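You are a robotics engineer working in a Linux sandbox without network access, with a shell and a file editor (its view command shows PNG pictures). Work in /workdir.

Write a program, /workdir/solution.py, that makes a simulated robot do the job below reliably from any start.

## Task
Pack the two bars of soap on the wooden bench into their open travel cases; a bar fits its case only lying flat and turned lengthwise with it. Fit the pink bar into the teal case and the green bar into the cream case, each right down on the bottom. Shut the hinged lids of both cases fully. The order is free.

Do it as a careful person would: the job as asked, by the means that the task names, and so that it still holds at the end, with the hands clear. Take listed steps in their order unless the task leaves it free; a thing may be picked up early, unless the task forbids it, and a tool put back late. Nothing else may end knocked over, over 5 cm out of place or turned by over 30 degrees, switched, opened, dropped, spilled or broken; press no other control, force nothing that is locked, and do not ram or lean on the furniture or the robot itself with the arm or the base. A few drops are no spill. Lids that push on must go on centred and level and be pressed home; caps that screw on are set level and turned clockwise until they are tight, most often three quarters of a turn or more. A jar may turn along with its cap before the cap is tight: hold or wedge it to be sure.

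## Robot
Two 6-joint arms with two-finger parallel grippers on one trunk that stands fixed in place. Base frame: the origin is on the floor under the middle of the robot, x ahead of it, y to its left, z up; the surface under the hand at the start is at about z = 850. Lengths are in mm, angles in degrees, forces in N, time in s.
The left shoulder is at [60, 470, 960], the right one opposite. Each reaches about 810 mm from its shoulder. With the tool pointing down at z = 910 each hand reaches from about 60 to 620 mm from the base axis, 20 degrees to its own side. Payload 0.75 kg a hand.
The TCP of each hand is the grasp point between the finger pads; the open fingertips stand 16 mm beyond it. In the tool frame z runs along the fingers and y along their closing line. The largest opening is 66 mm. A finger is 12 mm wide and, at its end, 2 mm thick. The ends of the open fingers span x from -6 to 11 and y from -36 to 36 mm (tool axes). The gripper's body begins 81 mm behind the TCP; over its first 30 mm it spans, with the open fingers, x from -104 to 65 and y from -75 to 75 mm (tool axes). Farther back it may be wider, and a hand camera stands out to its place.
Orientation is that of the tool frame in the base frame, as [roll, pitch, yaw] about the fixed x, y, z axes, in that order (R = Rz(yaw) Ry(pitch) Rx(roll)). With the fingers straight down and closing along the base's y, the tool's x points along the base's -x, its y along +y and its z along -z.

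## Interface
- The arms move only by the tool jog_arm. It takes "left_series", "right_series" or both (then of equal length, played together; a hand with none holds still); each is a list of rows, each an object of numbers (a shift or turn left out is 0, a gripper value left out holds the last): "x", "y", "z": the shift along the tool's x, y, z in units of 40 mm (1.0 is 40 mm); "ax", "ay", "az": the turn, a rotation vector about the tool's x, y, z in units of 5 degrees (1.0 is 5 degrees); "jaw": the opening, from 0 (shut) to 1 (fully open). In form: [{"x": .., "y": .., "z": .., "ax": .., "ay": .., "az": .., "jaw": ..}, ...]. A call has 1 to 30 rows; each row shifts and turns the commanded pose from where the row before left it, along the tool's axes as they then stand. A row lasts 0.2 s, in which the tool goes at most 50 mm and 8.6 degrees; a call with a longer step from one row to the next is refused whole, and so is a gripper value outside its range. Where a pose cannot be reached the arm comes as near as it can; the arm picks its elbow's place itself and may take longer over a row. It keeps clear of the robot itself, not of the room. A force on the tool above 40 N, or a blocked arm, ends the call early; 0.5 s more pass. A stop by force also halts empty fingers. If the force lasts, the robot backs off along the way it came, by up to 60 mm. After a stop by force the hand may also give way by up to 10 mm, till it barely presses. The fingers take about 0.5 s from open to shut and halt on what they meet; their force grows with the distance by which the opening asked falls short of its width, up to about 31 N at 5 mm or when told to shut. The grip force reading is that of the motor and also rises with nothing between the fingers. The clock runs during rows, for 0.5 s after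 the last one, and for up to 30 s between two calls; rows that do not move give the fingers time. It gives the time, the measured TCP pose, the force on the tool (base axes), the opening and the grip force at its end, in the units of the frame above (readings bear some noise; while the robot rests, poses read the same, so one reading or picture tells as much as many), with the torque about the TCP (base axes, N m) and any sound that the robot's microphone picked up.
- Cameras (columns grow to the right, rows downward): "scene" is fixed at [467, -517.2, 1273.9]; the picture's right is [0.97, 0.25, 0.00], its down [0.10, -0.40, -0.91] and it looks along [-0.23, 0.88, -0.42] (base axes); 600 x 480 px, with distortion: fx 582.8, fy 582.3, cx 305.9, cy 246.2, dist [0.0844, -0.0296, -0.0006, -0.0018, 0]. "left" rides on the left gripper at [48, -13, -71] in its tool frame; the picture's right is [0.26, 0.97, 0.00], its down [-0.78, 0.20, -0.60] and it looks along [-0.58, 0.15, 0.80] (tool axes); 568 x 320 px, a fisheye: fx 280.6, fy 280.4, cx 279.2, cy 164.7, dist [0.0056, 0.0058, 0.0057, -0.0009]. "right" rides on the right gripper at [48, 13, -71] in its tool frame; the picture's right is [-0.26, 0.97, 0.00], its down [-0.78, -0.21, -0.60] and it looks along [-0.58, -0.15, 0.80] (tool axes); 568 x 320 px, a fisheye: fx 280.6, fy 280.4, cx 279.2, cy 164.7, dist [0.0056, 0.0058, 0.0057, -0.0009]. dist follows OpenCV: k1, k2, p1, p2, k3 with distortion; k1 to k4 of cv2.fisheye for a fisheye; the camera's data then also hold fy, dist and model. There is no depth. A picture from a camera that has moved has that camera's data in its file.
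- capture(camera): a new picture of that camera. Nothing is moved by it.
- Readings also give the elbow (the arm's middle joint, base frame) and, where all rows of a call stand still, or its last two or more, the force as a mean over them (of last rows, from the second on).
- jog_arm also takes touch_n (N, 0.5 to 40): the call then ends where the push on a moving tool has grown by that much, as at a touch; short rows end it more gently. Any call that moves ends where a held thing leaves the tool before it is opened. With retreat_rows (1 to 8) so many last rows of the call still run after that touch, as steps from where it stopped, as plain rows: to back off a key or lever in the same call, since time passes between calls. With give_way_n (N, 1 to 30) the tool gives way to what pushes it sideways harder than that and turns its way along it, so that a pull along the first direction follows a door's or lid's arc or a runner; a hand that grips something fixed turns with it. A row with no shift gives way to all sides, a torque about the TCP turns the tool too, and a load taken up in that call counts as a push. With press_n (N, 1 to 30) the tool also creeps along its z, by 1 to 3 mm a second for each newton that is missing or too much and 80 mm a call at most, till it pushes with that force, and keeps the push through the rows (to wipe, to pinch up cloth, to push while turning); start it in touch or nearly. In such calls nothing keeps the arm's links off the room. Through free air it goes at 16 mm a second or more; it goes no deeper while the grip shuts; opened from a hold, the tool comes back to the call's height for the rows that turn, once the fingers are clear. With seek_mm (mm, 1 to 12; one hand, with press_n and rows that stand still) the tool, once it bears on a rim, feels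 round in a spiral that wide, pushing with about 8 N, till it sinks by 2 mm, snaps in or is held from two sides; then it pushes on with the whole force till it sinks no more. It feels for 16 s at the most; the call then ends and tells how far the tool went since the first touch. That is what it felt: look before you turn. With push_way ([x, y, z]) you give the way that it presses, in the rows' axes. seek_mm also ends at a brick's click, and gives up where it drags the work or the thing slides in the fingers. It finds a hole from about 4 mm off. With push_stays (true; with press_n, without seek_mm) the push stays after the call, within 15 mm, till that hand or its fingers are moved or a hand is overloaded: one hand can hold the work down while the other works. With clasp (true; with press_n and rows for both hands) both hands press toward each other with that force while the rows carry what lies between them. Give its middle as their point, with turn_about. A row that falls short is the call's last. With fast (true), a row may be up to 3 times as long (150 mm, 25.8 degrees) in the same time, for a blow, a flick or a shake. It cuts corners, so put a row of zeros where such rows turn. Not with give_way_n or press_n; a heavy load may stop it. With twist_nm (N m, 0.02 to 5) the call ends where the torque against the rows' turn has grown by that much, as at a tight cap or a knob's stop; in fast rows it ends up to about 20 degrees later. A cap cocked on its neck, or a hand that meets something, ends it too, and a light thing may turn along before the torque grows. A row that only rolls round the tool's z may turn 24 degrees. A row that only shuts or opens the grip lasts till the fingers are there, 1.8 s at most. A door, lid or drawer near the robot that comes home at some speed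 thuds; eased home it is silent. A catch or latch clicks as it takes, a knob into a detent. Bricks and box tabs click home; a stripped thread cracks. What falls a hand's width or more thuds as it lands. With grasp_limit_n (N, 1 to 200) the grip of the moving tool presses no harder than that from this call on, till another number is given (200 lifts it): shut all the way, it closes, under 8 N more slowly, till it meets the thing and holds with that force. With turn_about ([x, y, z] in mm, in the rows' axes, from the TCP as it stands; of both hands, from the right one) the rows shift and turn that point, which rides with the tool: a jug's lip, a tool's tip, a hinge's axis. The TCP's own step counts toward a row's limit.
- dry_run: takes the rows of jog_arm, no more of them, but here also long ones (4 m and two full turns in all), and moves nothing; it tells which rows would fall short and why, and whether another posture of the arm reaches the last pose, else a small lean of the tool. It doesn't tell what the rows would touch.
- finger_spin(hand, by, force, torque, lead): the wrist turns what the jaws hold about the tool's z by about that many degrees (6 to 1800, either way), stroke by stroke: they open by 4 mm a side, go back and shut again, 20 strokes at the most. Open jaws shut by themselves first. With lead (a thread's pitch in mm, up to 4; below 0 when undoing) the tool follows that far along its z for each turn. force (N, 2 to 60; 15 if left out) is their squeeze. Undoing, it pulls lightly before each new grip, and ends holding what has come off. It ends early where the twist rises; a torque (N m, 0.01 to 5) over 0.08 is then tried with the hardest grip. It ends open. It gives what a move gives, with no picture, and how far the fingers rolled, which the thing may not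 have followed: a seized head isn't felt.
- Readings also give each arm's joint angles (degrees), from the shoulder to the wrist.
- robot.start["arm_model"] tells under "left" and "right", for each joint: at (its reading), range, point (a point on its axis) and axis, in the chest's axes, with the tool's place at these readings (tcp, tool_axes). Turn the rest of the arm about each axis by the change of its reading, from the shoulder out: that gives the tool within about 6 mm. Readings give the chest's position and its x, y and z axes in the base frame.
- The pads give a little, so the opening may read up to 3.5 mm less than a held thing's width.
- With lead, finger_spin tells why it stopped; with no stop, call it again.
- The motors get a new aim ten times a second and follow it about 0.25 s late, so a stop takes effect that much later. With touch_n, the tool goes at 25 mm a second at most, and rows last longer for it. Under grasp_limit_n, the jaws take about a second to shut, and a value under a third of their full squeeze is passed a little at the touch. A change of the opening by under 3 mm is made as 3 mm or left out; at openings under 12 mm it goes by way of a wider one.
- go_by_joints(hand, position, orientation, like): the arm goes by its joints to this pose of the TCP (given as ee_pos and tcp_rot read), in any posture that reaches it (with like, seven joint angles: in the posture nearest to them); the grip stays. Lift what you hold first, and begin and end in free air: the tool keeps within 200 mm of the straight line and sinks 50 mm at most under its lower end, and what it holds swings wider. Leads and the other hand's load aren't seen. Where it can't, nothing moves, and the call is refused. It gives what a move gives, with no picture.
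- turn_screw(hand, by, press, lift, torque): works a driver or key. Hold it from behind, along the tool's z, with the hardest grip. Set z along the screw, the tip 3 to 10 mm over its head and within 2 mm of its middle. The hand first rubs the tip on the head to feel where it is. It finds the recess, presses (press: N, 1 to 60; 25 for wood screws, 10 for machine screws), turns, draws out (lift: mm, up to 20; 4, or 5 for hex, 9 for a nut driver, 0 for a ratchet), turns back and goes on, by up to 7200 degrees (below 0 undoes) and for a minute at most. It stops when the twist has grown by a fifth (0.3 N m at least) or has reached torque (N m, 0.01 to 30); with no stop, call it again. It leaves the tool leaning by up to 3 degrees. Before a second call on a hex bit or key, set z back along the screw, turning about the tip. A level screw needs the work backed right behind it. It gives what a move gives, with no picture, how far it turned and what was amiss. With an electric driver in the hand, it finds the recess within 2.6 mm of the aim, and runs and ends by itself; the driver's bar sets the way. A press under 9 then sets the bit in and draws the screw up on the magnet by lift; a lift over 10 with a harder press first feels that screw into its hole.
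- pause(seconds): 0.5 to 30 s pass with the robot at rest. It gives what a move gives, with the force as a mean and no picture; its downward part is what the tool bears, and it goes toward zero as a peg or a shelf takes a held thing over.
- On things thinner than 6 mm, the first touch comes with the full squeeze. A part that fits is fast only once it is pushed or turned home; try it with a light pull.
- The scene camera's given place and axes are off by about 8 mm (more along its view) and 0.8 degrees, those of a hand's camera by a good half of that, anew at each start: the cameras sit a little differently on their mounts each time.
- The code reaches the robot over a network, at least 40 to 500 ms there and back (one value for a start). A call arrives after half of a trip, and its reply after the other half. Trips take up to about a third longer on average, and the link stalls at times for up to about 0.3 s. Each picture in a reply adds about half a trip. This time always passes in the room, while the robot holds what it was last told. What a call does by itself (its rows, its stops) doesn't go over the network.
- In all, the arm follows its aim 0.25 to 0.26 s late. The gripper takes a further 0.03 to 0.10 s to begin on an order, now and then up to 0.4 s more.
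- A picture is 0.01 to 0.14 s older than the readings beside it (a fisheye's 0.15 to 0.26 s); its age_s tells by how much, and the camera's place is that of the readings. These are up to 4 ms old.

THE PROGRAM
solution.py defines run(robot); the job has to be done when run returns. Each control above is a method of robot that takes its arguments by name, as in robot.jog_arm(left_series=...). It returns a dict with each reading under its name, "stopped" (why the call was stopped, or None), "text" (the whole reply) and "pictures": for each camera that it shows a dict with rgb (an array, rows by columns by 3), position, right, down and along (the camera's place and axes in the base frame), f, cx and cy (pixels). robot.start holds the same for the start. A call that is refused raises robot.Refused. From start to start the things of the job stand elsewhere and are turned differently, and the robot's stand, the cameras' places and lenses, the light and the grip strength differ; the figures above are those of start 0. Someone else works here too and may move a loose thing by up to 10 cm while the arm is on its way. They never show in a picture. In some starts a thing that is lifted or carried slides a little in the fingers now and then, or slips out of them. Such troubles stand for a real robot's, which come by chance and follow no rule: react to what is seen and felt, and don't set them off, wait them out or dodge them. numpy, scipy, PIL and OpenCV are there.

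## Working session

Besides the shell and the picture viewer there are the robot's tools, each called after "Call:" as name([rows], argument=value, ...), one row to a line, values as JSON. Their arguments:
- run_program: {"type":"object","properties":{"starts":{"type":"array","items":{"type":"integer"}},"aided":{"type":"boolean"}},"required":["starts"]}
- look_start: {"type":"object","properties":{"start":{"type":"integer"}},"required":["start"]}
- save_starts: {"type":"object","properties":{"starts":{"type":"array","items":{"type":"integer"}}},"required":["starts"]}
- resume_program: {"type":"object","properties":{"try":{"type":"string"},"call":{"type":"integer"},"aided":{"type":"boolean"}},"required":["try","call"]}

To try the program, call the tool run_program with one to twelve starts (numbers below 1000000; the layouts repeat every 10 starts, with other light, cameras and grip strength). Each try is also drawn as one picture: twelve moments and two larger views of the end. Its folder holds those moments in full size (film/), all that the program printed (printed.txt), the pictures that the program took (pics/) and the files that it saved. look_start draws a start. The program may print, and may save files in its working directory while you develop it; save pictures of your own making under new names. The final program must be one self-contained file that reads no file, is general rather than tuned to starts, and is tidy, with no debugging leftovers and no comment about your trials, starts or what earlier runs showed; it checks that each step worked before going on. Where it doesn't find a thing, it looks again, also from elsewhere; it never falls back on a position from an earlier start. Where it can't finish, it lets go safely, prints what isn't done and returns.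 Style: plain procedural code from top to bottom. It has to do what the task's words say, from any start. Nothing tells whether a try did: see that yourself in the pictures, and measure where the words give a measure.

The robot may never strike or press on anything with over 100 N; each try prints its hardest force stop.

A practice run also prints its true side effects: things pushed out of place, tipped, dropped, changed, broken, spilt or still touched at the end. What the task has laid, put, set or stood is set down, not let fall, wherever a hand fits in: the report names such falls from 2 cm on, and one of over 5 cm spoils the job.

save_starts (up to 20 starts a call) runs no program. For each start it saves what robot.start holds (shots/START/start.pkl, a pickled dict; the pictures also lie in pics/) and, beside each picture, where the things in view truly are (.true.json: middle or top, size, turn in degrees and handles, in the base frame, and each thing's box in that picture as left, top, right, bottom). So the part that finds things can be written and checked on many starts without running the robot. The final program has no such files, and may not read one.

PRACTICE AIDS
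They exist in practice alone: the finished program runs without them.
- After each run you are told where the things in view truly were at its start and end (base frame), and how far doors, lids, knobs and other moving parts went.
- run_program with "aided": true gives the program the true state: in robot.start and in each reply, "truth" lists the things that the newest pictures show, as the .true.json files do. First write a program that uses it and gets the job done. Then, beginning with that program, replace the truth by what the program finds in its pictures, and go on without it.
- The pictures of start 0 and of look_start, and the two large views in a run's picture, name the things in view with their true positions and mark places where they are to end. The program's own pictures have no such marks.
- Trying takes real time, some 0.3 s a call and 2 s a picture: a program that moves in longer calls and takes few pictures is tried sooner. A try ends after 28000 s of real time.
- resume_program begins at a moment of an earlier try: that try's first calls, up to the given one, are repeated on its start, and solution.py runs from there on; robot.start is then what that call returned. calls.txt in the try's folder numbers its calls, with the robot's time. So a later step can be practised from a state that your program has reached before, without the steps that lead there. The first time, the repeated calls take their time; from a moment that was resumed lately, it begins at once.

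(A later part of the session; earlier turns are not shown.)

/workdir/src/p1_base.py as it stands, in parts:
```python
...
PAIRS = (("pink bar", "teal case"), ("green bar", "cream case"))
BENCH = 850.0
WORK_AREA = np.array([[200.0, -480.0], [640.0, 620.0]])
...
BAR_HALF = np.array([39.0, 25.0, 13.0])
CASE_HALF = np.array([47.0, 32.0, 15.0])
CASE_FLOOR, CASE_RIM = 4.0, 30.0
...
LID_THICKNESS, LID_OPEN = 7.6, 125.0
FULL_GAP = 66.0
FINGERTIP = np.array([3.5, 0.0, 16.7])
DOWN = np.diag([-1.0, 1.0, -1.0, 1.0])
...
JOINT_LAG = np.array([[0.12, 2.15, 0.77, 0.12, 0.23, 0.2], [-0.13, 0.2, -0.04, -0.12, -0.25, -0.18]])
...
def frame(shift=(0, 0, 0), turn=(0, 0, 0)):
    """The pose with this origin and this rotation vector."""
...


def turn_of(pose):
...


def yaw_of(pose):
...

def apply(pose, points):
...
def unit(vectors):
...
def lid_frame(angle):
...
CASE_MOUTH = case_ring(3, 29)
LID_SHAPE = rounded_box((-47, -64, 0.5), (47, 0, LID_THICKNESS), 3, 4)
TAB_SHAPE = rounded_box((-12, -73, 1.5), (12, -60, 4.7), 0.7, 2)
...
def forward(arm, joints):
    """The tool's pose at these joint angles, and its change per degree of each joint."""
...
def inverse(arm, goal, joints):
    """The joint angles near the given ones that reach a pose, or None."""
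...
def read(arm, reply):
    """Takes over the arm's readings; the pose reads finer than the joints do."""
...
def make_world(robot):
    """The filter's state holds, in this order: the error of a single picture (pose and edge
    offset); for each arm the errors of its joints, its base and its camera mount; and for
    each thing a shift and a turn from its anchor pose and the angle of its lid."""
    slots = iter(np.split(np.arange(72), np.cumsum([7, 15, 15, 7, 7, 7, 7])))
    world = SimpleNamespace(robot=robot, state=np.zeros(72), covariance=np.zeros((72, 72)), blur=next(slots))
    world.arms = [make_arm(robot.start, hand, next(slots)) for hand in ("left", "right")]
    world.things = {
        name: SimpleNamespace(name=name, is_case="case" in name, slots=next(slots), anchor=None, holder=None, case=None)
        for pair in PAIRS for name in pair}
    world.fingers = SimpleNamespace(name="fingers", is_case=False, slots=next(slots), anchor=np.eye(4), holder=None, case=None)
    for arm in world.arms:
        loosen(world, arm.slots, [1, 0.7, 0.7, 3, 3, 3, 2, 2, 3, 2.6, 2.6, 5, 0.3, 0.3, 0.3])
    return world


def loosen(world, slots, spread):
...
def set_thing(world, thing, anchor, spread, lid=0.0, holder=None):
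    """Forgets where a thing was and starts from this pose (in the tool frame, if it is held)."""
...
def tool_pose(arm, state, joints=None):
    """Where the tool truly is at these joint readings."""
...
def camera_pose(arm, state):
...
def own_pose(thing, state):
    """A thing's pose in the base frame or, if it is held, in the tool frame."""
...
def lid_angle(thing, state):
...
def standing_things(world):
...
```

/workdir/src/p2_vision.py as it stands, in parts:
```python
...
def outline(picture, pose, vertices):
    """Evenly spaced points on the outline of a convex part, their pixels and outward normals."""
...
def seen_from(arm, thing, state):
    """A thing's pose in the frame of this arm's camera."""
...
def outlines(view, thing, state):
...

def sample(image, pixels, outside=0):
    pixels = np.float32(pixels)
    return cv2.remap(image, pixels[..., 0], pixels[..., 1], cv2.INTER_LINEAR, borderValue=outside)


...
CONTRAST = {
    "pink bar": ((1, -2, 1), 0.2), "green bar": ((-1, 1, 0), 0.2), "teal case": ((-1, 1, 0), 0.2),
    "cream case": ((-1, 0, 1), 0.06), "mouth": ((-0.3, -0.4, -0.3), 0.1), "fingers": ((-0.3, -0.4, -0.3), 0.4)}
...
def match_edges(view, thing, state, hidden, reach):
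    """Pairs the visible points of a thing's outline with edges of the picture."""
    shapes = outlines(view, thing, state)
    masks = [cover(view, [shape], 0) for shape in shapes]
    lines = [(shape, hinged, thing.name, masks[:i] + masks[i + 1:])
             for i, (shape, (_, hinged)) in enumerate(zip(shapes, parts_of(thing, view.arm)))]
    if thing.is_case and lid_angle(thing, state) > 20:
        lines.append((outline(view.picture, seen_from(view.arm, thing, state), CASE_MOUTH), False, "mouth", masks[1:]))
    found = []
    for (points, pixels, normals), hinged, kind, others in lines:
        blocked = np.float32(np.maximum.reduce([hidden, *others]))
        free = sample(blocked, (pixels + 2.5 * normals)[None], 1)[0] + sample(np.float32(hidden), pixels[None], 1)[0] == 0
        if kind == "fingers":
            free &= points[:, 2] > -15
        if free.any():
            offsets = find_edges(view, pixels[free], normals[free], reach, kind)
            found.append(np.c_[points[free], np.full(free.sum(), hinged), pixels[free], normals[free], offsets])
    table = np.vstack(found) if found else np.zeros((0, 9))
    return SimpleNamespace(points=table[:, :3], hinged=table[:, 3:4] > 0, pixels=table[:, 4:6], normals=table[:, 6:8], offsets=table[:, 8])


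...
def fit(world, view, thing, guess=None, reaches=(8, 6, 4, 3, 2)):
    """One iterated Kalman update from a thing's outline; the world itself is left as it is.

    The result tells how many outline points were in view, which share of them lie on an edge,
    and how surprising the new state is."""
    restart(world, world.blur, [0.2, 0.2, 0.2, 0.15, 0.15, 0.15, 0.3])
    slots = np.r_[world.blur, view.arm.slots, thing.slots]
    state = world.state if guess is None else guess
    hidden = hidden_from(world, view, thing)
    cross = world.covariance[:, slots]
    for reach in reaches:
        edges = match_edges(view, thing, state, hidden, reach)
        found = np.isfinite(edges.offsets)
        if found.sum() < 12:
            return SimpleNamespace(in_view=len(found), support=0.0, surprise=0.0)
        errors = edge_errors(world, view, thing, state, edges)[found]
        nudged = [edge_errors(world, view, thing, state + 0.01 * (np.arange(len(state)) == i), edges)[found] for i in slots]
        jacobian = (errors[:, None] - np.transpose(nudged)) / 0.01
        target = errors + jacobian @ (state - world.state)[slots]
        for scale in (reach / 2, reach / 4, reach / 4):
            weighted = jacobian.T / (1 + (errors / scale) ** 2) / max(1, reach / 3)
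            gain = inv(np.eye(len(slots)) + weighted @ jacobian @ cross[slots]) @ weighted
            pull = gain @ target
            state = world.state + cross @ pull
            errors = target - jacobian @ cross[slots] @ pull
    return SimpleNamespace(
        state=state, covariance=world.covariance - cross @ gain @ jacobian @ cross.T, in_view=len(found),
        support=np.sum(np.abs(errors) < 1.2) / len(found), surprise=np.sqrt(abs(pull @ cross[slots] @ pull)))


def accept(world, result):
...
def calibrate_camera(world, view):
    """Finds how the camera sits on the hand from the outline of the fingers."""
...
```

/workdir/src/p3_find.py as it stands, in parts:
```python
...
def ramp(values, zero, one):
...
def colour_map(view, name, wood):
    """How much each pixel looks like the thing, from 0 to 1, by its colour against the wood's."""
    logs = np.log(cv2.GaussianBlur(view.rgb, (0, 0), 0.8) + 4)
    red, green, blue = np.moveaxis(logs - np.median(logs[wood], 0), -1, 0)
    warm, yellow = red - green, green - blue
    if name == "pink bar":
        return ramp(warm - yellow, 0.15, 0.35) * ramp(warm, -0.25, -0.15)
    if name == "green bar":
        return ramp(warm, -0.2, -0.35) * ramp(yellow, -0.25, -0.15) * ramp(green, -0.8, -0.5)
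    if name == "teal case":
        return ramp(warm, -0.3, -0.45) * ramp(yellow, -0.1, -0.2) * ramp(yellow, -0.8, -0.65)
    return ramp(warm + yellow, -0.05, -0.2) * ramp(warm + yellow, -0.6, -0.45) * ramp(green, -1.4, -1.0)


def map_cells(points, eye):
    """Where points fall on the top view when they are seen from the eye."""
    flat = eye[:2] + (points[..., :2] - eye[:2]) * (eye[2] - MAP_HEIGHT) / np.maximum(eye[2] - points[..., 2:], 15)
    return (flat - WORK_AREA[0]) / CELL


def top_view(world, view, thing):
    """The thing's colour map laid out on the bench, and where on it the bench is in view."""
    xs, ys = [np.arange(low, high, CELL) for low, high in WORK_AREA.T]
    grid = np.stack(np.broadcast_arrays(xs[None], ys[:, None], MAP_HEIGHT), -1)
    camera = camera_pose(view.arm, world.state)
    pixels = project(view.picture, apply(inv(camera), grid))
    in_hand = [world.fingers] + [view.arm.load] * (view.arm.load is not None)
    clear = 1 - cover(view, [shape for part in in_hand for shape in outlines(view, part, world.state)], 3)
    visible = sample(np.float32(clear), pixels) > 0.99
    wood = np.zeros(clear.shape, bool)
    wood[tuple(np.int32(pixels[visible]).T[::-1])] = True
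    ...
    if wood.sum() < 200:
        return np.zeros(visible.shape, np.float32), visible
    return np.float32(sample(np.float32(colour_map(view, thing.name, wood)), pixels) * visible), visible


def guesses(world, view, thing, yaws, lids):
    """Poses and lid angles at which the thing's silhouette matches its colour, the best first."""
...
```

View /workdir/pics/m.png

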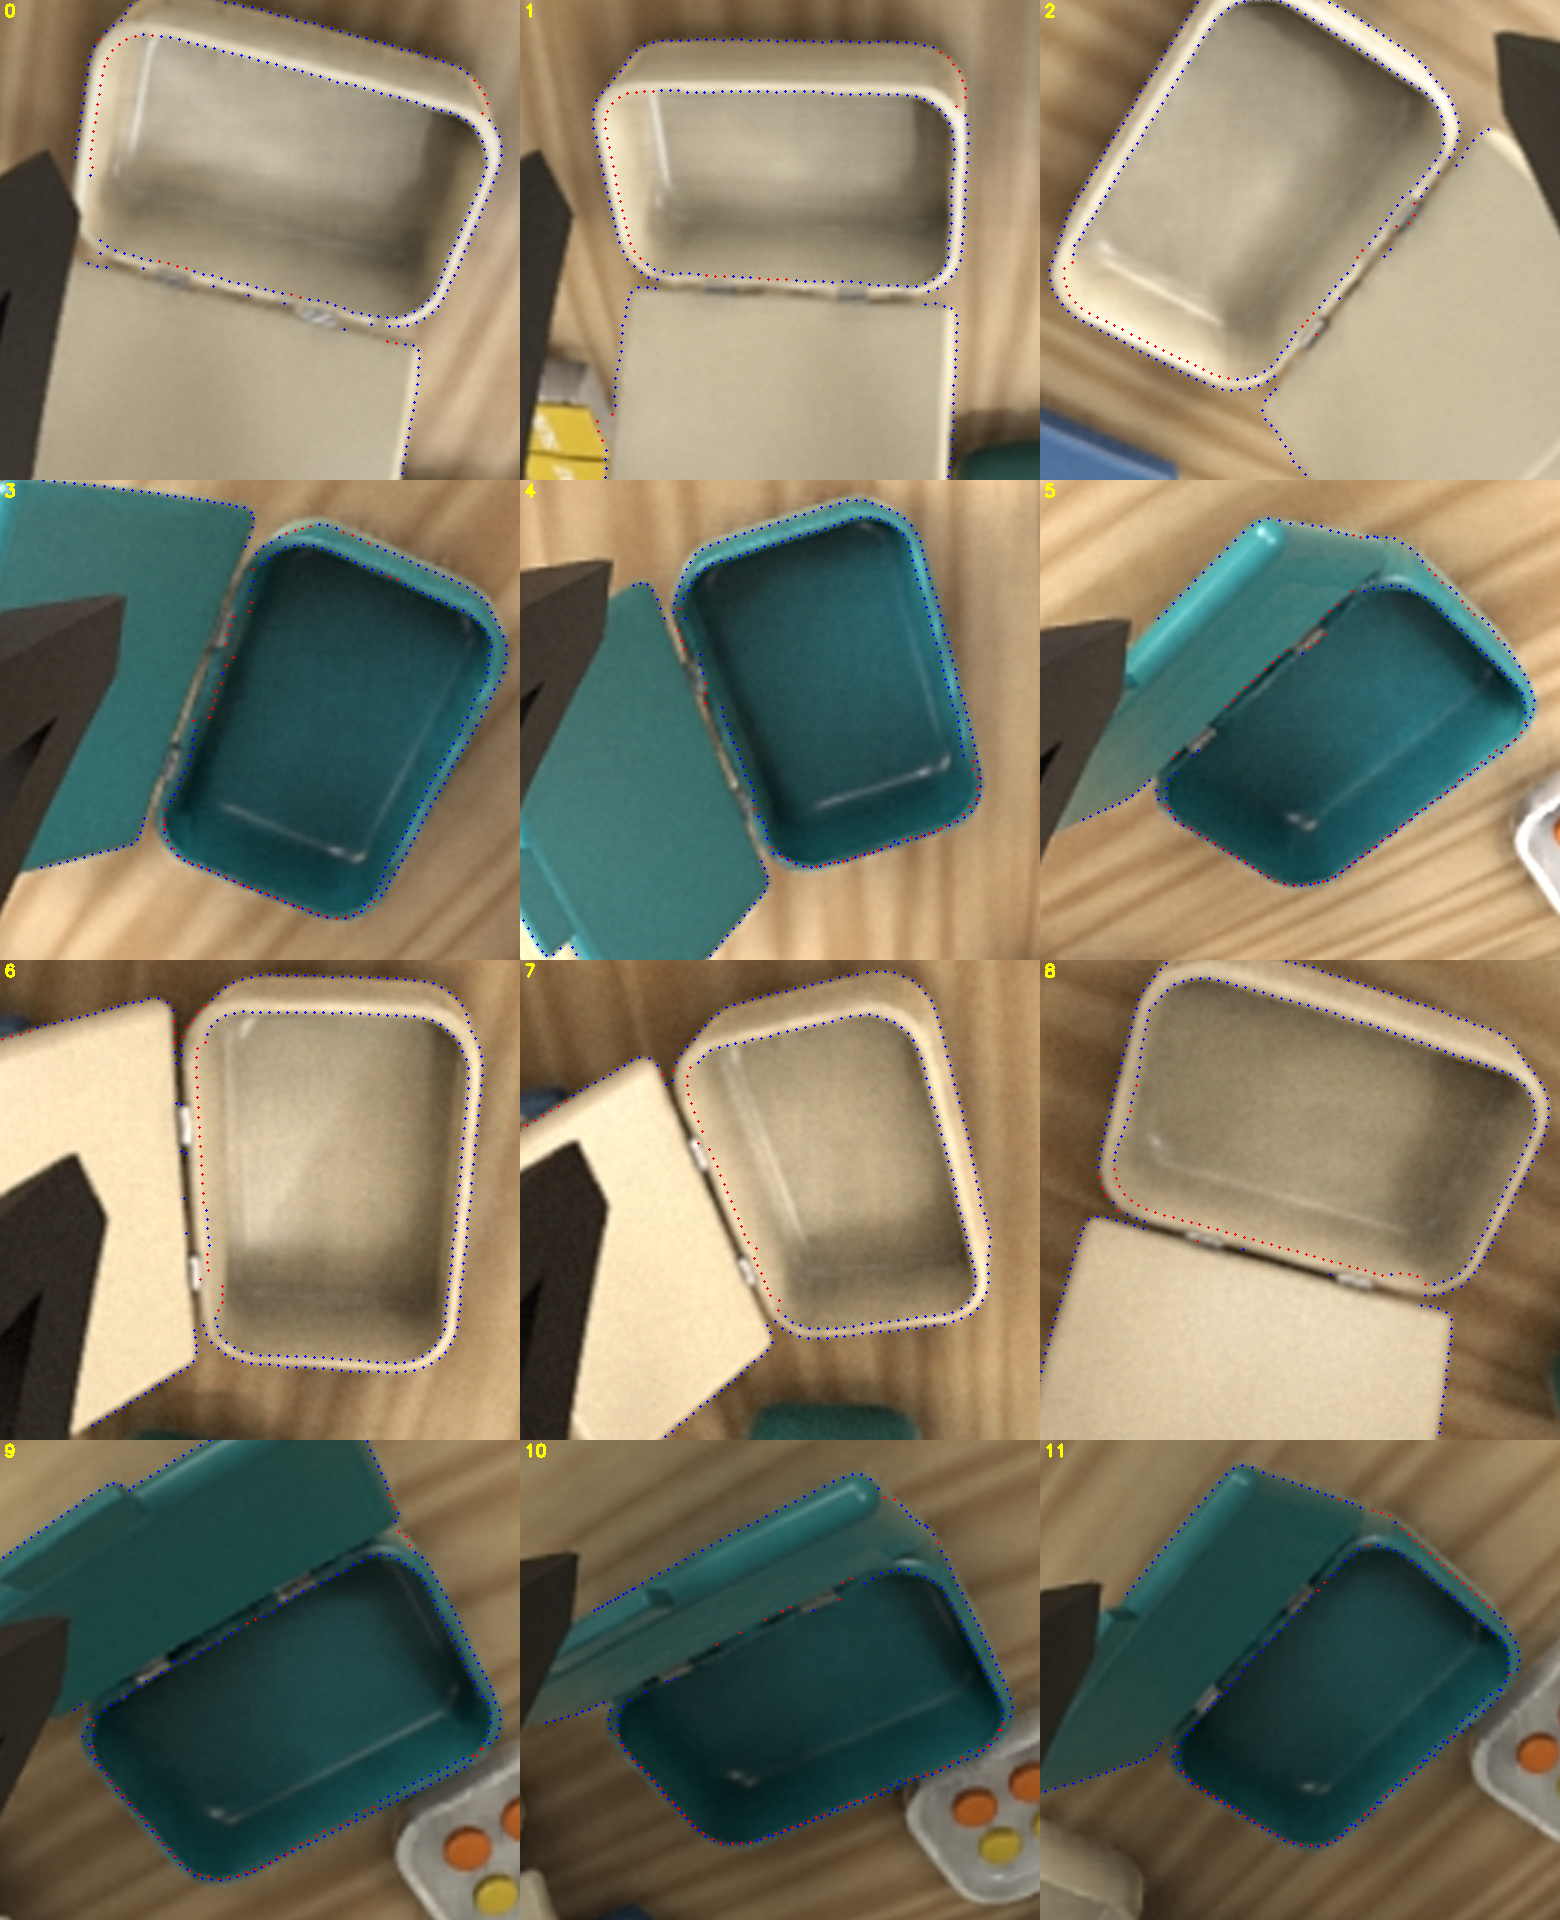

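```bash
cd /workdir && python3 - <<'E'
s=open('src/p2_vision.py').read()
s=s.replace('"pink bar": ((1, -2, 1), 0.2)','"pink bar": ((0.4, -1.4, 1), 0.09)')
s=s.replace('''    if thing.is_case and lid_angle(thing, state) > 20:
        lines.append((outline(view.picture, seen_from(view.arm, thing, state), CASE_MOUTH), False, "mouth", masks[1:]))
''','''    if thing.name == "cream case" and not thing.filled:
        pose = seen_from(view.arm, thing, state)
        mouth = outline(view.picture, pose, CASE_MOUTH)
        outward = np.sign(mouth[0]) * np.maximum(np.abs(mouth[0]) - (CASE_HALF - 14.4), 0) * [1, 1, 0]
        near = np.sum(outward * (inv(pose)[:3, 3] - mouth[0]), 1) > 0
        lines.append(([column[near] for column in mouth], False, "mouth", masks[1:]))
''')
s=s.replace('''        blocked = np.float32(np.maximum.reduce([hidden, *others]))
        free = sample(blocked, (pixels + 2.5 * normals)[None], 1)[0] + sample(np.float32(hidden), pixels[None], 1)[0] == 0
''','''        free = ~masked(np.maximum.reduce([hidden, *others]), pixels + 2.5 * normals) & ~masked(hidden, pixels)
''')
s=s.replace('''def sample(image, pixels, outside=0):
    pixels = np.float32(pixels)
    return cv2.remap(image, pixels[..., 0], pixels[..., 1], cv2.INTER_LINEAR, borderValue=outside)
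''','''def masked(mask, pixels):
    columns, rows = np.int32(np.clip(np.round(pixels), 0, np.array(mask.shape[::-1]) - 1)).T
    return mask[rows, columns] > 0


def sample(image, pixels):
    pixels = np.float32(pixels)
    return cv2.remap(image, pixels[..., 0], pixels[..., 1], cv2.INTER_LINEAR)
''')
s=s.replace('''    return SimpleNamespace(points=table[:, :3], hinged=table[:, 3:4] > 0, pixels=table[:, 4:6], normals=table[:, 6:8], offsets=table[:, 8])''',
'''    return SimpleNamespace(points=table[:, :3], hinged=table[:, 3:4] > 0, pixels=table[:, 4:6], normals=table[:, 6:8],
                           offsets=table[:, 8], in_view=1 - masked(hidden, np.vstack([shape[1] for shape in shapes])).mean())''')
s=s.replace("return SimpleNamespace(in_view=len(found), support=0.0, surprise=0.0)","return SimpleNamespace(in_view=edges.in_view, count=len(found), support=0.0, surprise=0.0)")
s=s.replace("in_view=len(found),\n","in_view=edges.in_view, count=len(found),\n")
open('src/p2_vision.py','w').write(s)
s=open('src/p1_base.py').read()
s=s.replace('anchor=None, holder=None, case=None)','anchor=None, holder=None, case=None, filled=False)')
open('src/p1_base.py','w').write(s)
s=open('src/p3_find.py').read()
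a=s.index('    if name == "pink bar":'); b=s.index('def map_cells')
s=s[:a]+'''    if name == "pink bar":
        return ramp(0.4 * warm - yellow, 0.15, 0.3) * ramp(warm, -0.15, -0.05)
    if name == "green bar":
        return ramp(warm, -0.2, -0.35) * ramp(yellow, -0.2, -0.1) * ramp(green, -0.4, -0.1)
    if name == "teal case":
        return ramp(warm, -0.25, -0.4) * ramp(yellow, -0.08, -0.18) * ramp(yellow, -0.6, -0.48)
    return ramp(warm + yellow, -0.05, -0.17) * ramp(yellow, -0.3, -0.2) * ramp(warm, -0.3, -0.2) * ramp(green, -1.2, -0.8)


'''+s[b:]
s=s.replace('''    return np.float32(sample(np.float32(colour_map(view, thing.name, wood)), pixels) * visible), visible
''','''    colour = colour_map(view, thing.name, wood)
    if thing.filled:
        colour = np.maximum(colour, colour_map(view, next(bar for bar, case in PAIRS if case == thing.name), wood))
    return np.float32(sample(np.float32(colour), pixels) * visible), visible
''')
s+='''

def convincing(thing, result):
    return result.count >= 25 and result.support > (0.62 if thing.is_case else 0.8) and result.surprise < 5


def track(world, view, thing):
    """Fits a thing where it is expected; the result is taken over if it convinces."""
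    for reaches in ((8, 6, 4, 3, 2), (20, 14, 10, 6, 4, 3, 2)):
        result = fit(world, view, thing, reaches=reaches)
        if convincing(thing, result):
            accept(world, result)
            break
    return result


def search(world, view, thing):
    """Looks for a thing all over the picture, and tells whether it is there."""
    known = thing.anchor is not None
    lids = [LID_OPEN * thing.is_case] if not thing.filled else [LID_OPEN, 90, 55, 25, 0]
    spread = [40, 40, 0, 0, 0, 20, 8 * thing.is_case]
    trials = []
    for score, pose, lid in guesses(world, view, thing, range(0, 360 if thing.is_case else 180, 10), lids):
        trial = SimpleNamespace(**{**vars(world), "state": world.state.copy(), "covariance": world.covariance.copy()})
        anchor = thing.anchor
        set_thing(trial, thing, pose, spread, lid)
        result = fit(trial, view, thing)
        if convincing(thing, result) and result.in_view > 0.6:
            trials.append((result.support + 0.5 * score, result, pose, seen_from(view.arm, thing, result.state)))
        thing.anchor = anchor
    if not trials:
        return False
    _, result, pose, seen = max(trials, key=lambda trial: trial[0])
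    if known:
        # It may be the arm that is off, and not the thing that has moved.
        change = inv(thing.anchor) @ camera_pose(view.arm, world.state) @ seen
        if not thing.is_case and change[0, 0] < 0:
            change = change @ frame(turn=(0, 0, 180))
        guess = world.state.copy()
        guess[thing.slots[:6]] = np.r_[change[:3, 3], turn_of(change)]
        unmoved = fit(world, view, thing, guess, reaches=(4, 4, 3, 2))
        if convincing(thing, unmoved) and unmoved.surprise < 3.5:
            accept(world, unmoved)
            return True
    thing.anchor = pose
    accept(world, result)
    return True


def observe(world, arm):
    """Takes a picture, updates all that it shows, and returns the things that were seen.
    A thing that should be in plain view and is not is forgotten."""
    view = make_view(arm, world.robot.capture(camera=arm.hand)["pictures"][arm.hand])
    seen = []
    for thing in sorted(world.things.values(), key=lambda thing: (thing.holder is None, "cream" in thing.name)):
        if thing.case is not None or thing.holder not in (None, arm):
            continue
        if thing.holder is arm:
            loosen(world, thing.slots, [3, 0.5, 3, 1, 4, 1, 0])
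        result = None if thing.anchor is None else track(world, view, thing)
        if result and convincing(thing, result):
            seen.append(thing)
        elif thing.holder is None and (result is None or result.in_view > 0.25):
            if search(world, view, thing):
                seen.append(thing)
            elif result and result.in_view > 0.7 and result.support < 0.4:
                thing.anchor = None
    return seen
'''
open('src/p3_find.py','w').write(s)
E
cat > src/p4_move.py <<'E'


# ---------------------------------------------------------------- keeping clear

CLUTTER = 36.0


def obstacles(world, ignore=()):
    """Points all over the bars, cases and lids; of an ignored case the lid still counts."""
    def block(low, high):
        return np.array(list(itertools.product(*[np.linspace(a, b, int((b - a) / 10) + 2) for a, b in zip(low, high)])))

    points = [np.zeros((1, 3))]
    for thing in standing_things(world):
        pose, half = own_pose(thing, world.state), CASE_HALF if thing.is_case else BAR_HALF
        if thing not in ignore and thing.case is None:
            points.append(apply(pose, block(-half * [1, 1, 0], half * [1, 1, 2])))
        if thing.is_case:
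            lid = np.vstack([block(shape.min(0), shape.max(0)) for shape in (LID_SHAPE, TAB_SHAPE)])
            points.append(apply(pose @ lid_frame(lid_angle(thing, world.state)), lid))
    return np.vstack(points)


def hand_boxes(gap, load=None):
    """Boxes (pose in the tool frame, half size) round the body, the camera, the fingers and a held bar."""
    spans = [((-125, -75, -200), (65, 75, -81)), ((25, -38, -110), (85, 38, -58))]
    for side in (1, -1):
        for (back, front), thick, (top, tip) in (((-6, 12), 6, (6, 17)), ((-12, 15), 14, (-12, 6)),
                                                 ((-18, 19), 22, (-32, -12)), ((-35, 30), 42, (-81, -32))):
            spans.append(((back, side * gap / 2, top), (front, side * (gap / 2 + thick), tip)))
    boxes = [(frame(np.add(low, high) / 2), np.abs(np.subtract(high, low)) / 2) for low, high in spans]
    return boxes + ([] if load is None else [(load @ frame((0, 0, BAR_HALF[2])), BAR_HALF)])


def corners(pose, boxes):
    signs = np.array(list(itertools.product((1, -1), repeat=3)))
    return np.vstack([apply(pose @ middle, signs * half) for middle, half in boxes])


def clearance(pose, boxes, points):
    """The hand's distance from the points, and its body's from clutter and from the back of the bench."""
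    gaps = [norm(np.maximum(np.abs(apply(inv(pose @ middle), points)) - half, 0), axis=1).min() for middle, half in boxes]
    body = corners(pose, boxes[:2])
    back = np.maximum(WORK_AREA[1, 0] + 25 - body[:, 0], body[:, 2] - BENCH - 200)
    return min(*gaps, body[:, 2].min() - BENCH - CLUTTER + 10, back.min())


def solve(world, arm, pose):
    """The joint readings at which the tool truly has this pose, or None if it is out of easy reach."""
    error = world.state[arm.slots]
    swing = [np.degrees(np.arctan2(*(apply(p, (0, 0, -200)) - arm.shoulder)[1::-1])) for p in (arm.tool, pose)]
    seed = arm.at.copy()
    seed[0] += (swing[1] - swing[0]) * arm.axes[0, 2]
    seed[5] += (yaw_of(pose) - yaw_of(arm.tool) - swing[1] + swing[0]) * arm.axes[5, 2]
    if norm(apply(pose, (0, 0, -200)) - arm.shoulder) > 598:
        return None
    joints = inverse(arm, frame(-error[6:9]) @ pose, seed)
    if joints is None:
        return None
    joints = (joints - error[:6] + 180) % 360 - 180
    inside = np.all((joints > arm.limits[:, 0] + 6) & (joints < arm.limits[:, 1] - 6))
    return joints if inside and abs(joints[3]) < 80 and joints[4] > 15 else None


def line(world, arm, goal, detour=(0, 0, 0), pace=25):
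    """Tool poses from here to the goal joints, straight or swung out by the detour, eased at both ends."""
    start, end = [tool_pose(arm, world.state, joints)[:3, 3] for joints in (arm.joints, goal)]
    length = max(norm(end - start) + 2 * norm(detour), 3.5 * np.abs(goal - arm.joints).max())
    poses = []
    for part in (1 - np.cos(np.linspace(0, np.pi, int(1.5 * length / pace) + 3)[1:])) / 2:
        pose = tool_pose(arm, world.state, arm.joints + part * (goal - arm.joints))
        pose[:3, 3] = start + part * (end - start) + np.array(detour) * min(1, 6 * part, 6 - 6 * part)
        poses.append(pose)
    return poses


def joint_path(world, arm, poses):
    error, joints, path = world.state[arm.slots], arm.joints, []
    for pose in poses:
        joints = inverse(arm, frame(-error[6:9]) @ pose, joints + error[:6])
        if joints is None:
            return None
        joints = joints - error[:6]
        path.append(joints)
    return path


def route(world, arm, goal):
    """The joint path to a pose with the least detour that keeps clear of everything, or None."""
    joints = solve(world, arm, goal)
    if joints is None:
        return None
    here = tool_pose(arm, world.state)
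    boxes = hand_boxes(arm.gap, arm.load and own_pose(arm.load, world.state))
    points = obstacles(world)
    floor = min(BENCH + CLUTTER + 5, *[corners(pose, boxes)[:, 2].min() - 4 for pose in (here, goal)])
    tightest = min(clearance(pose, boxes, points) for pose in (here, goal))
    sideways = unit(np.cross(goal[:3, 3] - here[:3, 3], [0, 0, 1]))
    inward = unit((arm.shoulder - (goal + here)[:3, 3] / 2) * [1, 1, 0])
    detours = sorted(itertools.product((0, 25, 60, 110), (0, 50, -50, 100, -100), (0, 40)), key=lambda d: 4 * d[0] + abs(d[1]) + d[2])
    for margin in (20, 8):
        for up, aside, back in detours:
            poses = line(world, arm, joints, np.array([0, 0, up]) + aside * sideways + back * inward, pace=25 if arm.load else 35)
            ends = [min(norm((pose - end)[:3, 3]) for end in (here, goal)) for pose in poses]
            if all(corners(pose, boxes)[:, 2].min() > floor and clearance(pose, boxes, points) >= min(margin, 0.8 * tightest + 0.1 * near)
                   for pose, near in zip(poses, ends)):
                path = joint_path(world, arm, poses)
                if path:
                    return path
    return None


# ---------------------------------------------------------------- moving

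def lag_scale(arm, joints):
    """The shoulder's lag grows with the arm's stretch."""
    stretch = norm((apply(forward(arm, joints)[0], (0, 0, -120)) - arm.shoulder)[:2])
    return np.array([1, stretch / 420, 1, 1, 1, 1])


def anchor_aim(world, arm, rise=0):
    """Jogs are steps from the commanded pose, so that is set afresh wherever it is not known."""
    arm.aim = frame((0, 0, 10 + rise)) @ forward(arm, arm.joints)[0]
    reply = world.robot.go_by_joints(hand=arm.hand, position=arm.aim[:3, 3].tolist(),
                                     orientation=Rotation.from_matrix(arm.aim[:3, :3]).as_euler("xyz", degrees=True).tolist())
    read(arm, reply)


def jog(world, arm, rows):
    """Runs rows and then lets the arm come to rest; tells whether they all ran."""
    rows = rows + [{}]
    for first in range(0, len(rows), 30):
        reply = world.robot.jog_arm(**{arm.hand + "_series": rows[first:first + 30]})
        read(arm, reply)
        if reply["stopped"]:
            arm.aim = None
            return False
    return True


def drive(world, arm, path, learn=True):
    """Follows a joint path, each joint aimed past its friction; in free air the friction is learnt."""
    if arm.aim is None:
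        anchor_aim(world, arm)
    rows, start, last = [], arm.joints, arm.joints
    for joints in path:
        moved = np.abs(joints - last) > 0.04
        arm.rising = np.where(moved, joints > last, arm.rising)
        last = np.where(moved, joints, last)
        aim = forward(arm, joints - arm.lag[arm.rising, range(6)] * lag_scale(arm, joints))[0]
        whole = inv(arm.aim) @ aim
        count = int(max(norm(whole[:3, 3]) / 48, norm(turn_of(whole)) / 8.3)) + 1
        marks = [frame(whole[:3, 3] * k / count, turn_of(whole) * k / count) for k in range(count + 1)]
        for before, after in zip(marks, marks[1:]):
            step = inv(before) @ after
            rows.append(dict(zip(("x", "y", "z", "ax", "ay", "az"), np.r_[step[:3, 3] / 40, turn_of(step) / 5].tolist())))
        arm.aim = aim
    ran = jog(world, arm, rows)
    travel = min(np.abs(arm.joints - start).max() / 30, 2)
    loosen(world, arm.slots[:6], np.sqrt(travel) * np.array([0.04, 0.04, 0.04, 0.12, 0.12, 0.12]))
    if ran and learn:
        arm.lag[arm.rising, range(6)] += (arm.joints - path[-1]) / lag_scale(arm, path[-1])
        arm.lag = np.clip(arm.lag, JOINT_LAG - 0.6, JOINT_LAG + 0.6)
    return ran


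def miss(world, arm, goal):
    """How far the fingertips are from where the goal pose has them."""
    return apply(tool_pose(arm, world.state), FINGERTIP) - apply(goal, FINGERTIP)


def move(world, arm, goal, pace=20, within=3.0, learn=True):
    """Goes straight to a pose and corrects; tells whether the tool got there."""
    for _ in range(4):
        joints = solve(world, arm, goal)
        path = joints is not None and joint_path(world, arm, line(world, arm, joints, pace=pace))
        if not path or not drive(world, arm, path, learn):
            return False
        if norm(miss(world, arm, goal)) < within or not learn:
            break
    return norm(miss(world, arm, goal)) < within + 2


def travel(world, arm, goal):
    """Goes to a pose by a clear way; tells whether the tool got there."""
    path = route(world, arm, goal)
    arm.parked = False
    return path is not None and drive(world, arm, path) and (norm(miss(world, arm, goal)) < 4 or move(world, arm, goal, within=4))


def set_gap(world, arm, gap):
    return jog(world, arm, [{"jaw": gap / FULL_GAP}, {}])


def facing(arm, point, tilt, swing):
    """The tool's orientation with the camera toward the shoulder, swung about the vertical and tilted outward."""
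    heading = np.degrees(np.arctan2(*(np.asarray(point) - arm.shoulder)[1::-1]))
    return frame(turn=(0, 0, heading)) @ frame(turn=(0, -tilt, 0)) @ frame(turn=(0, 0, swing)) @ DOWN


def placed(orientation, tool_point, point):
    """The pose with this orientation that brings a point of the tool frame to a point of the room."""
    pose = orientation.copy()
    pose[:3, 3] = point - orientation[:3, :3] @ tool_point
    return pose


def park(world, arm):
    spot = np.array([290.0, 450.0 * arm.side, BENCH + 230])
    arm.parked = arm.parked or travel(world, arm, placed(facing(arm, spot, 0, 0), FINGERTIP, spot))
    return arm.parked


def use(world, arm):
    """Gets the other arm out of the way."""
    return all(park(world, other) for other in world.arms if other is not arm)


def look_at(world, arm, point, distance, swing=0, orientation=None):
    """Brings a point between the open fingers in the picture and observes; returns what was seen."""
    eye = arm.mount[:3, 3]
    spot = eye + distance * unit([0, 0, 24] - eye)
    orientations = [] if orientation is None else [orientation]
    orientations += [facing(arm, point, tilt, turn) for turn in (swing, 0) for tilt in (0, 10, 20, 30, 40)]
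    boxes, points = hand_boxes(arm.gap, arm.load and own_pose(arm.load, world.state)), obstacles(world)
    for pose in [placed(orientation, spot, point) for orientation in orientations]:
        if corners(pose, boxes)[:, 2].min() > BENCH + CLUTTER + 5 and clearance(pose, boxes, points) > 15 and travel(world, arm, pose):
            return observe(world, arm)
    return []


def look_at_thing(world, arm, thing, distance, swing=0, orientation=None):
    if thing.anchor is None:
        return False
    middle = (0, 15 * (lid_angle(thing, world.state) > 60), 25) if thing.is_case else (0, 0, 13)
    return thing in look_at(world, arm, apply(own_pose(thing, world.state), middle), distance, swing, orientation)
E
cat > src/p5_task.py <<'E'


# ---------------------------------------------------------------- the job

CARRY_HEIGHT = 45.0
GRIP_POINT = FINGERTIP - [0, 0, 3.5]


def survey(world, arm, swing=0):
    use(world, arm)
    for y in (330, 150, 0):
        look_at(world, arm, np.array([400.0, y * arm.side, BENCH]), 370, swing)


def strain(world, arm, poses, boxes, points):
    """How awkward these poses are for an arm; infinite if it cannot take them or is not clear."""
    cost = 0.0
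    for pose in poses:
        joints = solve(world, arm, pose)
        room = -1 if joints is None else clearance(pose, boxes, points)
        if room < 3:
            return np.inf
        stretch = norm(apply(pose, (0, 0, -200)) - arm.shoulder)
        cost = max(cost, max(stretch - 580, 0) + max(15 - room, 0) + 0.1 * max(abs(joints[5]) - 60, 0))
    return cost


def grip_pose(pitch):
    """The tool's pose in the frame of a bar that it holds across its width."""
    return frame((0, 0, BAR_HALF[2])) @ DOWN @ frame(turn=(0, -pitch, 0)) @ frame(-GRIP_POINT)


def raised(pose, height):
    return frame((0, 0, height)) @ pose


def best_pick(world, arm, bar, pitch):
    boxes, points = hand_boxes(FULL_GAP), obstacles(world, [bar])
    poses = [own_pose(bar, world.state) @ frame(turn=(0, 0, turn)) @ grip_pose(pitch) for turn in (0, 180)]
    return min(((strain(world, arm, [pose, raised(pose, CARRY_HEIGHT)], boxes, points), pose) for pose in poses), key=lambda c: c[0])


def drop_pose(world, case, held, turn):
    """The tool's pose with the held bar over the middle of a case and the fingertips just inside the rim."""
    pose = own_pose(case, world.state) @ frame((0, 0, CASE_FLOOR), (0, 0, turn)) @ inv(held)
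    return raised(pose, max(BENCH + CASE_RIM - 2 - apply(pose, FINGERTIP)[2], 0))


def over(pose, held):
    """The same pose with the held bar at carrying height."""
    return raised(pose, BENCH + CARRY_HEIGHT - (pose @ held)[2, 3])


def best_drop(world, arm, case, held):
    boxes, points = hand_boxes(2 * BAR_HALF[1]), obstacles(world, [case])
    poses = [(turn, drop_pose(world, case, held, turn)) for turn in (0, 180)]
    return min(((strain(world, arm, [pose, over(pose, held)], boxes, points), turn) for turn, pose in poses), key=lambda c: c[0])


def plan_transfer(world, bar, case):
    plans = []
    for arm, pitch in itertools.product(world.arms, range(0, 45, 5)):
        cost, turn = best_drop(world, arm, case, inv(grip_pose(pitch)))
        if np.isfinite(cost):
            cost += best_pick(world, arm, bar, pitch)[0] + 0.6 * pitch
            plans.append(SimpleNamespace(cost=cost, arm=arm, pitch=pitch, turn=turn))
    return min((plan for plan in plans if np.isfinite(plan.cost)), key=lambda plan: plan.cost, default=None)


def pick(world, arm, bar, pitch):
    if not look_at_thing(world, arm, bar, 190, orientation=best_pick(world, arm, bar, pitch)[1]):
        return False
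    for height in (45, 28):
        cost, grasp = best_pick(world, arm, bar, pitch)
        if not travel(world, arm, raised(grasp, height)) or bar not in observe(world, arm):
            return False
    grasp = best_pick(world, arm, bar, pitch)[1]
    move(world, arm, raised(grasp, 22), within=1.5)
    move(world, arm, grasp, pace=10, within=1.5)
    held = inv(tool_pose(arm, world.state)) @ own_pose(bar, world.state)
    set_gap(world, arm, 0)
    held[1, 3] = 0
    set_thing(world, bar, held, [2, 1, 2, 2, 3, 3, 0], holder=arm)
    arm.load = bar
    observe(world, arm)
    move(world, arm, raised(grasp, CARRY_HEIGHT), pace=12)
    return bar in observe(world, arm)


def place(world, arm, bar, case):
    for ahead in (70, 30, 0):
        held = own_pose(bar, world.state)
        cost, turn = best_drop(world, arm, case, held)
        pose = over(drop_pose(world, case, held, turn), held)
        travel(world, arm, frame(-ahead * own_pose(case, world.state)[:3, 1]) @ pose)
        observe(world, arm)
    held = own_pose(bar, world.state)
    drop = drop_pose(world, case, held, turn)
    move(world, arm, raised(drop, 16), pace=8, within=1.0)
    observe(world, arm)
    drop = drop_pose(world, case, own_pose(bar, world.state), turn)
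    move(world, arm, drop, pace=6, within=1.0)
    observe(world, arm)
    set_gap(world, arm, 54)
    arm.load = None
    bar.case, case.filled = case, True
    set_thing(world, bar, own_pose(case, world.state) @ frame((0, 0, CASE_FLOOR)), [4, 4, 3, 4, 4, 4, 0])
    observe(world, arm)
    move(world, arm, over(drop, held), pace=10)
    set_gap(world, arm, FULL_GAP)
    loosen(world, case.slots, [2, 2, 0, 0, 0, 2, 2])
    return look_at_thing(world, arm, case, 200)


def lid_stroke(world, case, orientation):
    """Tool poses that bring the shut fingers down behind the lid, and on along its arc."""
    pose = own_pose(case, world.state)
    tips = []
    for angle in np.linspace(lid_angle(case, world.state) + 12, 0, 20):
        radius, off = np.interp(angle, [70, 90, 135], [55, 57, 68]), np.interp(angle, [70, 90, 135], [8, 13, 21])
        tips.append(apply(pose @ lid_frame(angle), (0, -radius, off)))
    return [placed(orientation, FINGERTIP, tip) for tip in [tips[0] + [0, 0, 45]] + tips]


def shut(world, case):
    plans = []
    middle = own_pose(case, world.state)[:3, 3]
    others = SimpleNamespace(**{**vars(world), "things": {n: t for n, t in world.things.items() if t is not case}})
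    boxes, points, own = hand_boxes(0), obstacles(others), obstacles(world)
    for arm, tilt, swing in itertools.product(world.arms, (0, 10, 20, 30, 40), (0, 45, -45, 90, -90)):
        poses = lid_stroke(world, case, facing(arm, middle, tilt, swing))
        cost = max(strain(world, arm, poses[:2], boxes, own), strain(world, arm, poses[2::3], boxes, points))
        plans.append((cost + 0.6 * tilt + 0.05 * abs(swing) + 15 * arm.parked, arm, facing(arm, middle, tilt, swing)))
    cost, arm, orientation = min(plans, key=lambda plan: plan[0])
    use(world, arm)
    look_at_thing(world, arm, case, 190, orientation=orientation)
    poses = lid_stroke(world, case, orientation)
    set_gap(world, arm, 0)
    travel(world, arm, poses[0])
    move(world, arm, poses[1])
    for k in range(2, 21, 4):
        drive(world, arm, joint_path(world, arm, poses[k:k + 4]), learn=False)
        world.robot.capture(camera=arm.hand)
    for depth in (2, 5, 8, 12):
        move(world, arm, raised(poses[-1], -depth), learn=False)
    move(world, arm, raised(poses[-1], 25))
    set_gap(world, arm, FULL_GAP)
    world.state[case.slots[6]] = 0
    loosen(world, case.slots, [3, 3, 0, 0, 0, 3, 8])
    return look_at_thing(world, arm, case, 190, swing=30) and look_at_thing(world, arm, case, 190, swing=-30)


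def run(robot):
    world = make_world(robot)
    for arm in world.arms:
        calibrate_camera(world, make_view(arm, robot.start["pictures"][arm.hand]))
    for arm in world.arms[::-1]:
        survey(world, arm)
    for bar_name, case_name in PAIRS:
        bar, case = world.things[bar_name], world.things[case_name]
        plan = plan_transfer(world, bar, case)
        use(world, plan.arm)
        look_at_thing(world, plan.arm, case, 200, orientation=drop_pose(world, case, inv(grip_pose(plan.pitch)), plan.turn))
        if pick(world, plan.arm, bar, plan.pitch) and place(world, plan.arm, bar, case):
            shut(world, case)
    for arm in world.arms:
        park(world, arm)
E
cat > src/dbg.py <<'E'


# ======== development wrapper
import pickle as _pk, time as _tm, traceback as _tb
_LOG=[]; _W=[None]; _DEPTH=[0]; _N=[0,0]; _OBS=[]
np.set_printoptions(suppress=True,linewidth=220,precision=1)
def _p(*a): print(' '*_DEPTH[0]+' '.join(str(x) for x in a))
def _s(v):
    if isinstance(v,SimpleNamespace): return getattr(v,'name',None) or getattr(v,'hand',None) or ('' if hasattr(v,'robot') else str({k:_s(x) for k,x in vars(v).items()}))
    if isinstance(v,np.ndarray): return str(v[:3,3])+'y%.0f'%yaw_of(v) if v.shape==(4,4) else str(v)
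    if isinstance(v,(list,tuple)): return '['+','.join(_s(x) for x in v)+']' if len(v)<7 else '[..]'
    return '%.1f'%v if isinstance(v,float) else str(v)
def _wrap(name,quiet=False):
    if name not in globals(): return
    f=globals()[name]
    def g(*a,**k):
        if not quiet: _p(name,*[_s(x) for x in a[1:]],*['%s=%s'%(n,_s(x)) for n,x in k.items()]); _DEPTH[0]+=1
        r=f(*a,**k)
        if not quiet: _DEPTH[0]-=1; _p('=',name,_s(r))
        elif name in('move','travel'): _p(name,_s(a[2]),'->',r,'miss',miss(a[0],a[1],a[2]),'F',np.array(_LOG[-1][2].get(a[1].hand+'_force',[0])),'#%d'%_N[0])
        else: _p(name,*[_s(x) for x in a[1:]],'->',_s(r),'gap',a[1].gap if hasattr(a[1],'gap') else '')
        return r
    globals()[name]=g
for _n in 'survey pick place shut pack seat relay locate set_down inspect press_lid is_seated plan_transfer look_at_thing'.split(): _wrap(_n)
for _n in 'move travel set_gap anchor_aim'.split(): _wrap(_n,True)
_track,_search,_observe,_make_world,_run,_make_view=track,search,observe,make_world,run,make_view
_V=[None]
def make_view(arm,picture): _V[0]=_make_view(arm,picture); return _V[0]
def track(world,view,thing):
    r=_track(world,view,thing)
    if r.in_view>.1: _OBS.append('%s %.2f/%.2f/%.1f%s'%(thing.name[:5],r.in_view,r.support,r.surprise,'' if convincing(thing,r) else '!'))
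    return r
def search(world,view,thing):
    r=_search(world,view,thing); _OBS.append('SEARCH %s %s'%(thing.name[:5],_s(own_pose(thing,world.state)) if r else 'no')); return r
def observe(world,arm):
    _OBS.clear(); r=_observe(world,arm)
    held=''
    if arm.load: h=own_pose(arm.load,world.state); held='held %s %s gap %.1f'%(apply(h,(0,0,13))-GRIP_POINT,np.degrees([np.arcsin(h[2,1]),np.arcsin(h[2,0]),np.arcsin(h[1,0])]),arm.gap)
    lids=' '.join('lid%.1f'%lid_angle(t,world.state) for t in r if t.is_case)
    _p('obs%d'%_N[1],' | '.join(_OBS),held,lids)
    v=_V[0]; im=cv2.resize(v.picture['rgb'],None,fx=1.5,fy=1.5,interpolation=cv2.INTER_CUBIC)
    for t in world.things.values():
        if t.anchor is not None and t.holder in(None,arm):
            for _,px,_ in outlines(v,t,world.state):
                for q in px[::2]: cv2.circle(im,tuple(np.int32(np.clip((q+.5)*1.5,-99,9999)).tolist()),1,(0,0,255) if t in r else (255,0,0),-1)
    cv2.imwrite('o%03d.jpg'%_N[1],im[...,::-1]); _N[1]+=1
    return r
def make_world(robot): _W[0]=_make_world(robot); return _W[0]
class _Robot:
    def __init__(s,r): s._r=r; s.start=r.start; s.Refused=r.Refused
    def __getattr__(s,n):
        def f(**k):
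            try: r=getattr(s._r,n)(**k)
            except s.Refused as e: _p('REFUSED',n,e); _LOG.append((n,k,{'refused':str(e)})); raise
            _N[0]+=1; _LOG.append((n,k,r))
            if r.get('stopped'): _p('STOPPED #%d'%_N[0],r['stopped'])
            for key in r:
                if 'sound' in key or 'heard' in key: _p('SOUND #%d'%_N[0],r[key])
            return r
        return f
def run(robot):
    _LOG.clear(); _N[:]=[0,0]; _DEPTH[0]=0; _LOG.append(('start',{},robot.start))
    import sys,io
    out=sys.stdout; sys.stdout=open('trace.txt','w'); t=_tm.process_time()
    try: _run(_Robot(robot))
    except Exception: _p('CRASH',_tb.format_exc())
    w=_W[0]
    for th in w.things.values():
        if th.anchor is not None: _p('END',th.name,_s(own_pose(th,w.state)),'%.1f'%lid_angle(th,w.state))
    for a in w.arms: _p('END',a.hand,w.state[a.slots])
    _p('cpu %.0f calls %d clock %s'%(_tm.process_time()-t,_N[0],[l[2].get('clock') for l in _LOG if 'clock' in l[2]][-1]))
    sys.stdout.close(); sys.stdout=out
    for l in open('trace.txt'):
        if any(k in l for k in('CRASH','Error','Not done','Done')): print(l.strip())
    _pk.dump(_LOG,open('log.pkl','wb'))
E
cat > build.sh <<'E'
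#!/bin/bash
cd /workdir
if [ "$1" = final ]; then cat src/p*.py > solution.py; else cat src/p*.py src/dbg.py > solution.py; fi
python3 -c "import ast;ast.parse(open('solution.py').read())" && wc -l solution.py
E
chmod +x build.sh; ./build.sh; sed -i 's/^montage.*//' t3.py; python3 t3.py | tail -n +7 | cut -c1-330
```

```text
1036 solution.py
0.0/0.93/1.5 3.9/0.86/2.4 1.1/0.74/1.8 1.0/0.96/1.6 1.7/0.96/2.1 0.9/0.81/1.4 0.4/0.96/1.2 0.8/0.99/1.3 0.4/0.86/0.9 0.4/0.85/0.8 0.4/0.92/1.0 0.5/0.99/1.0 0.4/0.84/1.1 0.2/0.87/0.8 0.4/0.94/0.9 0.5/0.97/1.3 0.5/0.80/1.2 0.5/0.88/1.0 0.3/0.84/0.7 0.6/0.86/1.2 1.2/0.99/1.8 0.7/0.76/1.4 
 -> cream case [-11.32   6.01   0.  ] 0.9 lid 123.9 [-0.05 -0.17 -0.13  1.53  2.47 -5.86  0.04 -0.   -2.37  3.36 -3.07  4.21 -0.13 -0.12 -0.23]
0.0/1.00/0.8 0.7/1.00/1.2 0.6/1.00/1.3 1.9/1.00/2.4 0.3/1.00/0.8 0.6/1.00/0.7 0.2/1.00/0.5 0.3/1.00/0.5 
 -> green bar [-11.13   4.17   0.  ] 0.6 lid 0.0 [ 0.04 -0.22 -0.19  1.25  2.72 -5.87  0.04 -0.01 -1.91  3.38 -3.06  4.2  -0.13 -0.13 -0.24]
0.0/0.89/1.7 1.6/0.99/3.1 2.6/0.95/2.2 0.5/0.95/1.6 1.2/0.87/2.3 1.0/0.96/1.9 0.8/0.86/1.4 0.4/0.95/1.3 1.5/0.99/2.2 0.8/0.99/1.6 0.9/0.90/1.3 0.6/0.98/1.6 0.5/0.96/1.4 0.2/1.00/0.7 0.5/0.98/1.6 0.6/0.97/0.7 0.8/0.96/1.3 0.9/1.00/1.5 0.9/0.94/1.7 0.5/0.88/1.4 0.4/1.00/0.8 0.3/0.82/0.8 
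 -> teal case [2.95 6.97 0.  ] 1.0 lid 124.7 [-0.   -0.09  1.04 -2.96 -0.23  3.34 -0.   -0.03  4.63 -1.33  0.92 -1.52 -0.02  0.46 -0.09]
0.0/1.00/0.5 0.4/1.00/1.1 0.7/1.00/1.4 0.3/1.00/0.6 0.3/1.00/0.6 0.6/1.00/1.0 0.2/1.00/0.3 0.4/1.00/0.9 
 -> pink bar [-1.51  6.95  0.  ] 0.8 lid 0.0 [-0.04 -0.13  1.1  -2.87 -0.35  3.16 -0.   -0.04  4.05 -1.39  0.93 -1.55 -0.04  0.49 -0.09]
0.0/0.88/1.7 1.3/0.98/2.0 0.7/0.83/1.9 1.3/0.87/1.9 0.4/0.88/1.4 0.7/0.84/1.9 0.5/0.89/1.6 0.4/0.90/1.2 0.6/0.88/1.3 0.5/0.86/1.7 0.5/0.89/1.5 0.5/0.92/1.7 0.5/0.88/1.6 0.6/0.87/1.6 0.4/0.95/1.3 0.4/0.94/1.2 0.7/0.86/1.5 0.5/0.92/1.3 0.6/0.87/1.5 0.5/0.93/1.2 0.4/0.90/1.3 0.5/0.81/1.3 
 -> cream case [-2.9  -4.65  0.  ] -0.8 lid 125.0 [ 0.05 -0.45  0.47 -1.49  1.12 -0.61 -0.    0.04 -1.59 -1.72  1.14  3.47 -0.59 -0.28 -0.04]
0.0/1.00/0.9 0.5/1.00/1.2 0.4/1.00/0.8 0.3/1.00/0.7 0.4/1.00/0.8 0.3/1.00/0.6 0.3/1.00/0.7 0.2/1.00/0.4 
 -> green bar [-3.03 -3.79  0.  ] -0.5 lid 0.0 [ 0.03 -0.25  0.33 -1.37  1.1  -0.61 -0.01  0.04  0.05 -1.72  1.18  3.46 -0.59 -0.28 -0.05]
0.0/0.94/1.4 2.6/0.95/2.2 0.8/0.94/1.1 1.4/0.96/2.0 0.5/0.96/0.7 0.7/0.99/1.5 0.5/0.98/1.1 0.8/0.87/0.9 0.5/0.98/0.9 0.3/0.96/0.6 1.4/0.94/2.0 0.8/0.89/1.2 0.8/0.94/1.2 1.1/0.97/1.6 2.3/0.99/3.0 1.1/0.97/1.8 1.0/0.96/1.7 0.7/0.92/0.9 1.1/0.98/1.7 0.8/0.92/1.5 0.9/0.98/1.6 0.5/0.97/1.2 
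 -> teal case [6.08 8.72 0.  ] 0.8 lid 125.4 [-0.1   0.47  0.16 -3.24  0.74 -2.49 -0.02 -0.04  5.03  0.4  -0.65 -5.49  0.    0.26  0.05]
0.0/1.00/1.2 0.7/1.00/1.3 0.3/1.00/0.7 0.3/1.00/0.9 1.2/1.00/1.7 0.4/1.00/1.5 0.2/1.00/0.3 0.2/1.00/0.2 
 -> pink bar [-0.39  7.67  0.  ] 1.4 lid 0.0 [-0.14  0.18  0.3  -3.15  0.9  -2.71 -0.01 -0.04  2.16  0.34 -0.63 -5.56 -0.    0.27  0.05]
```

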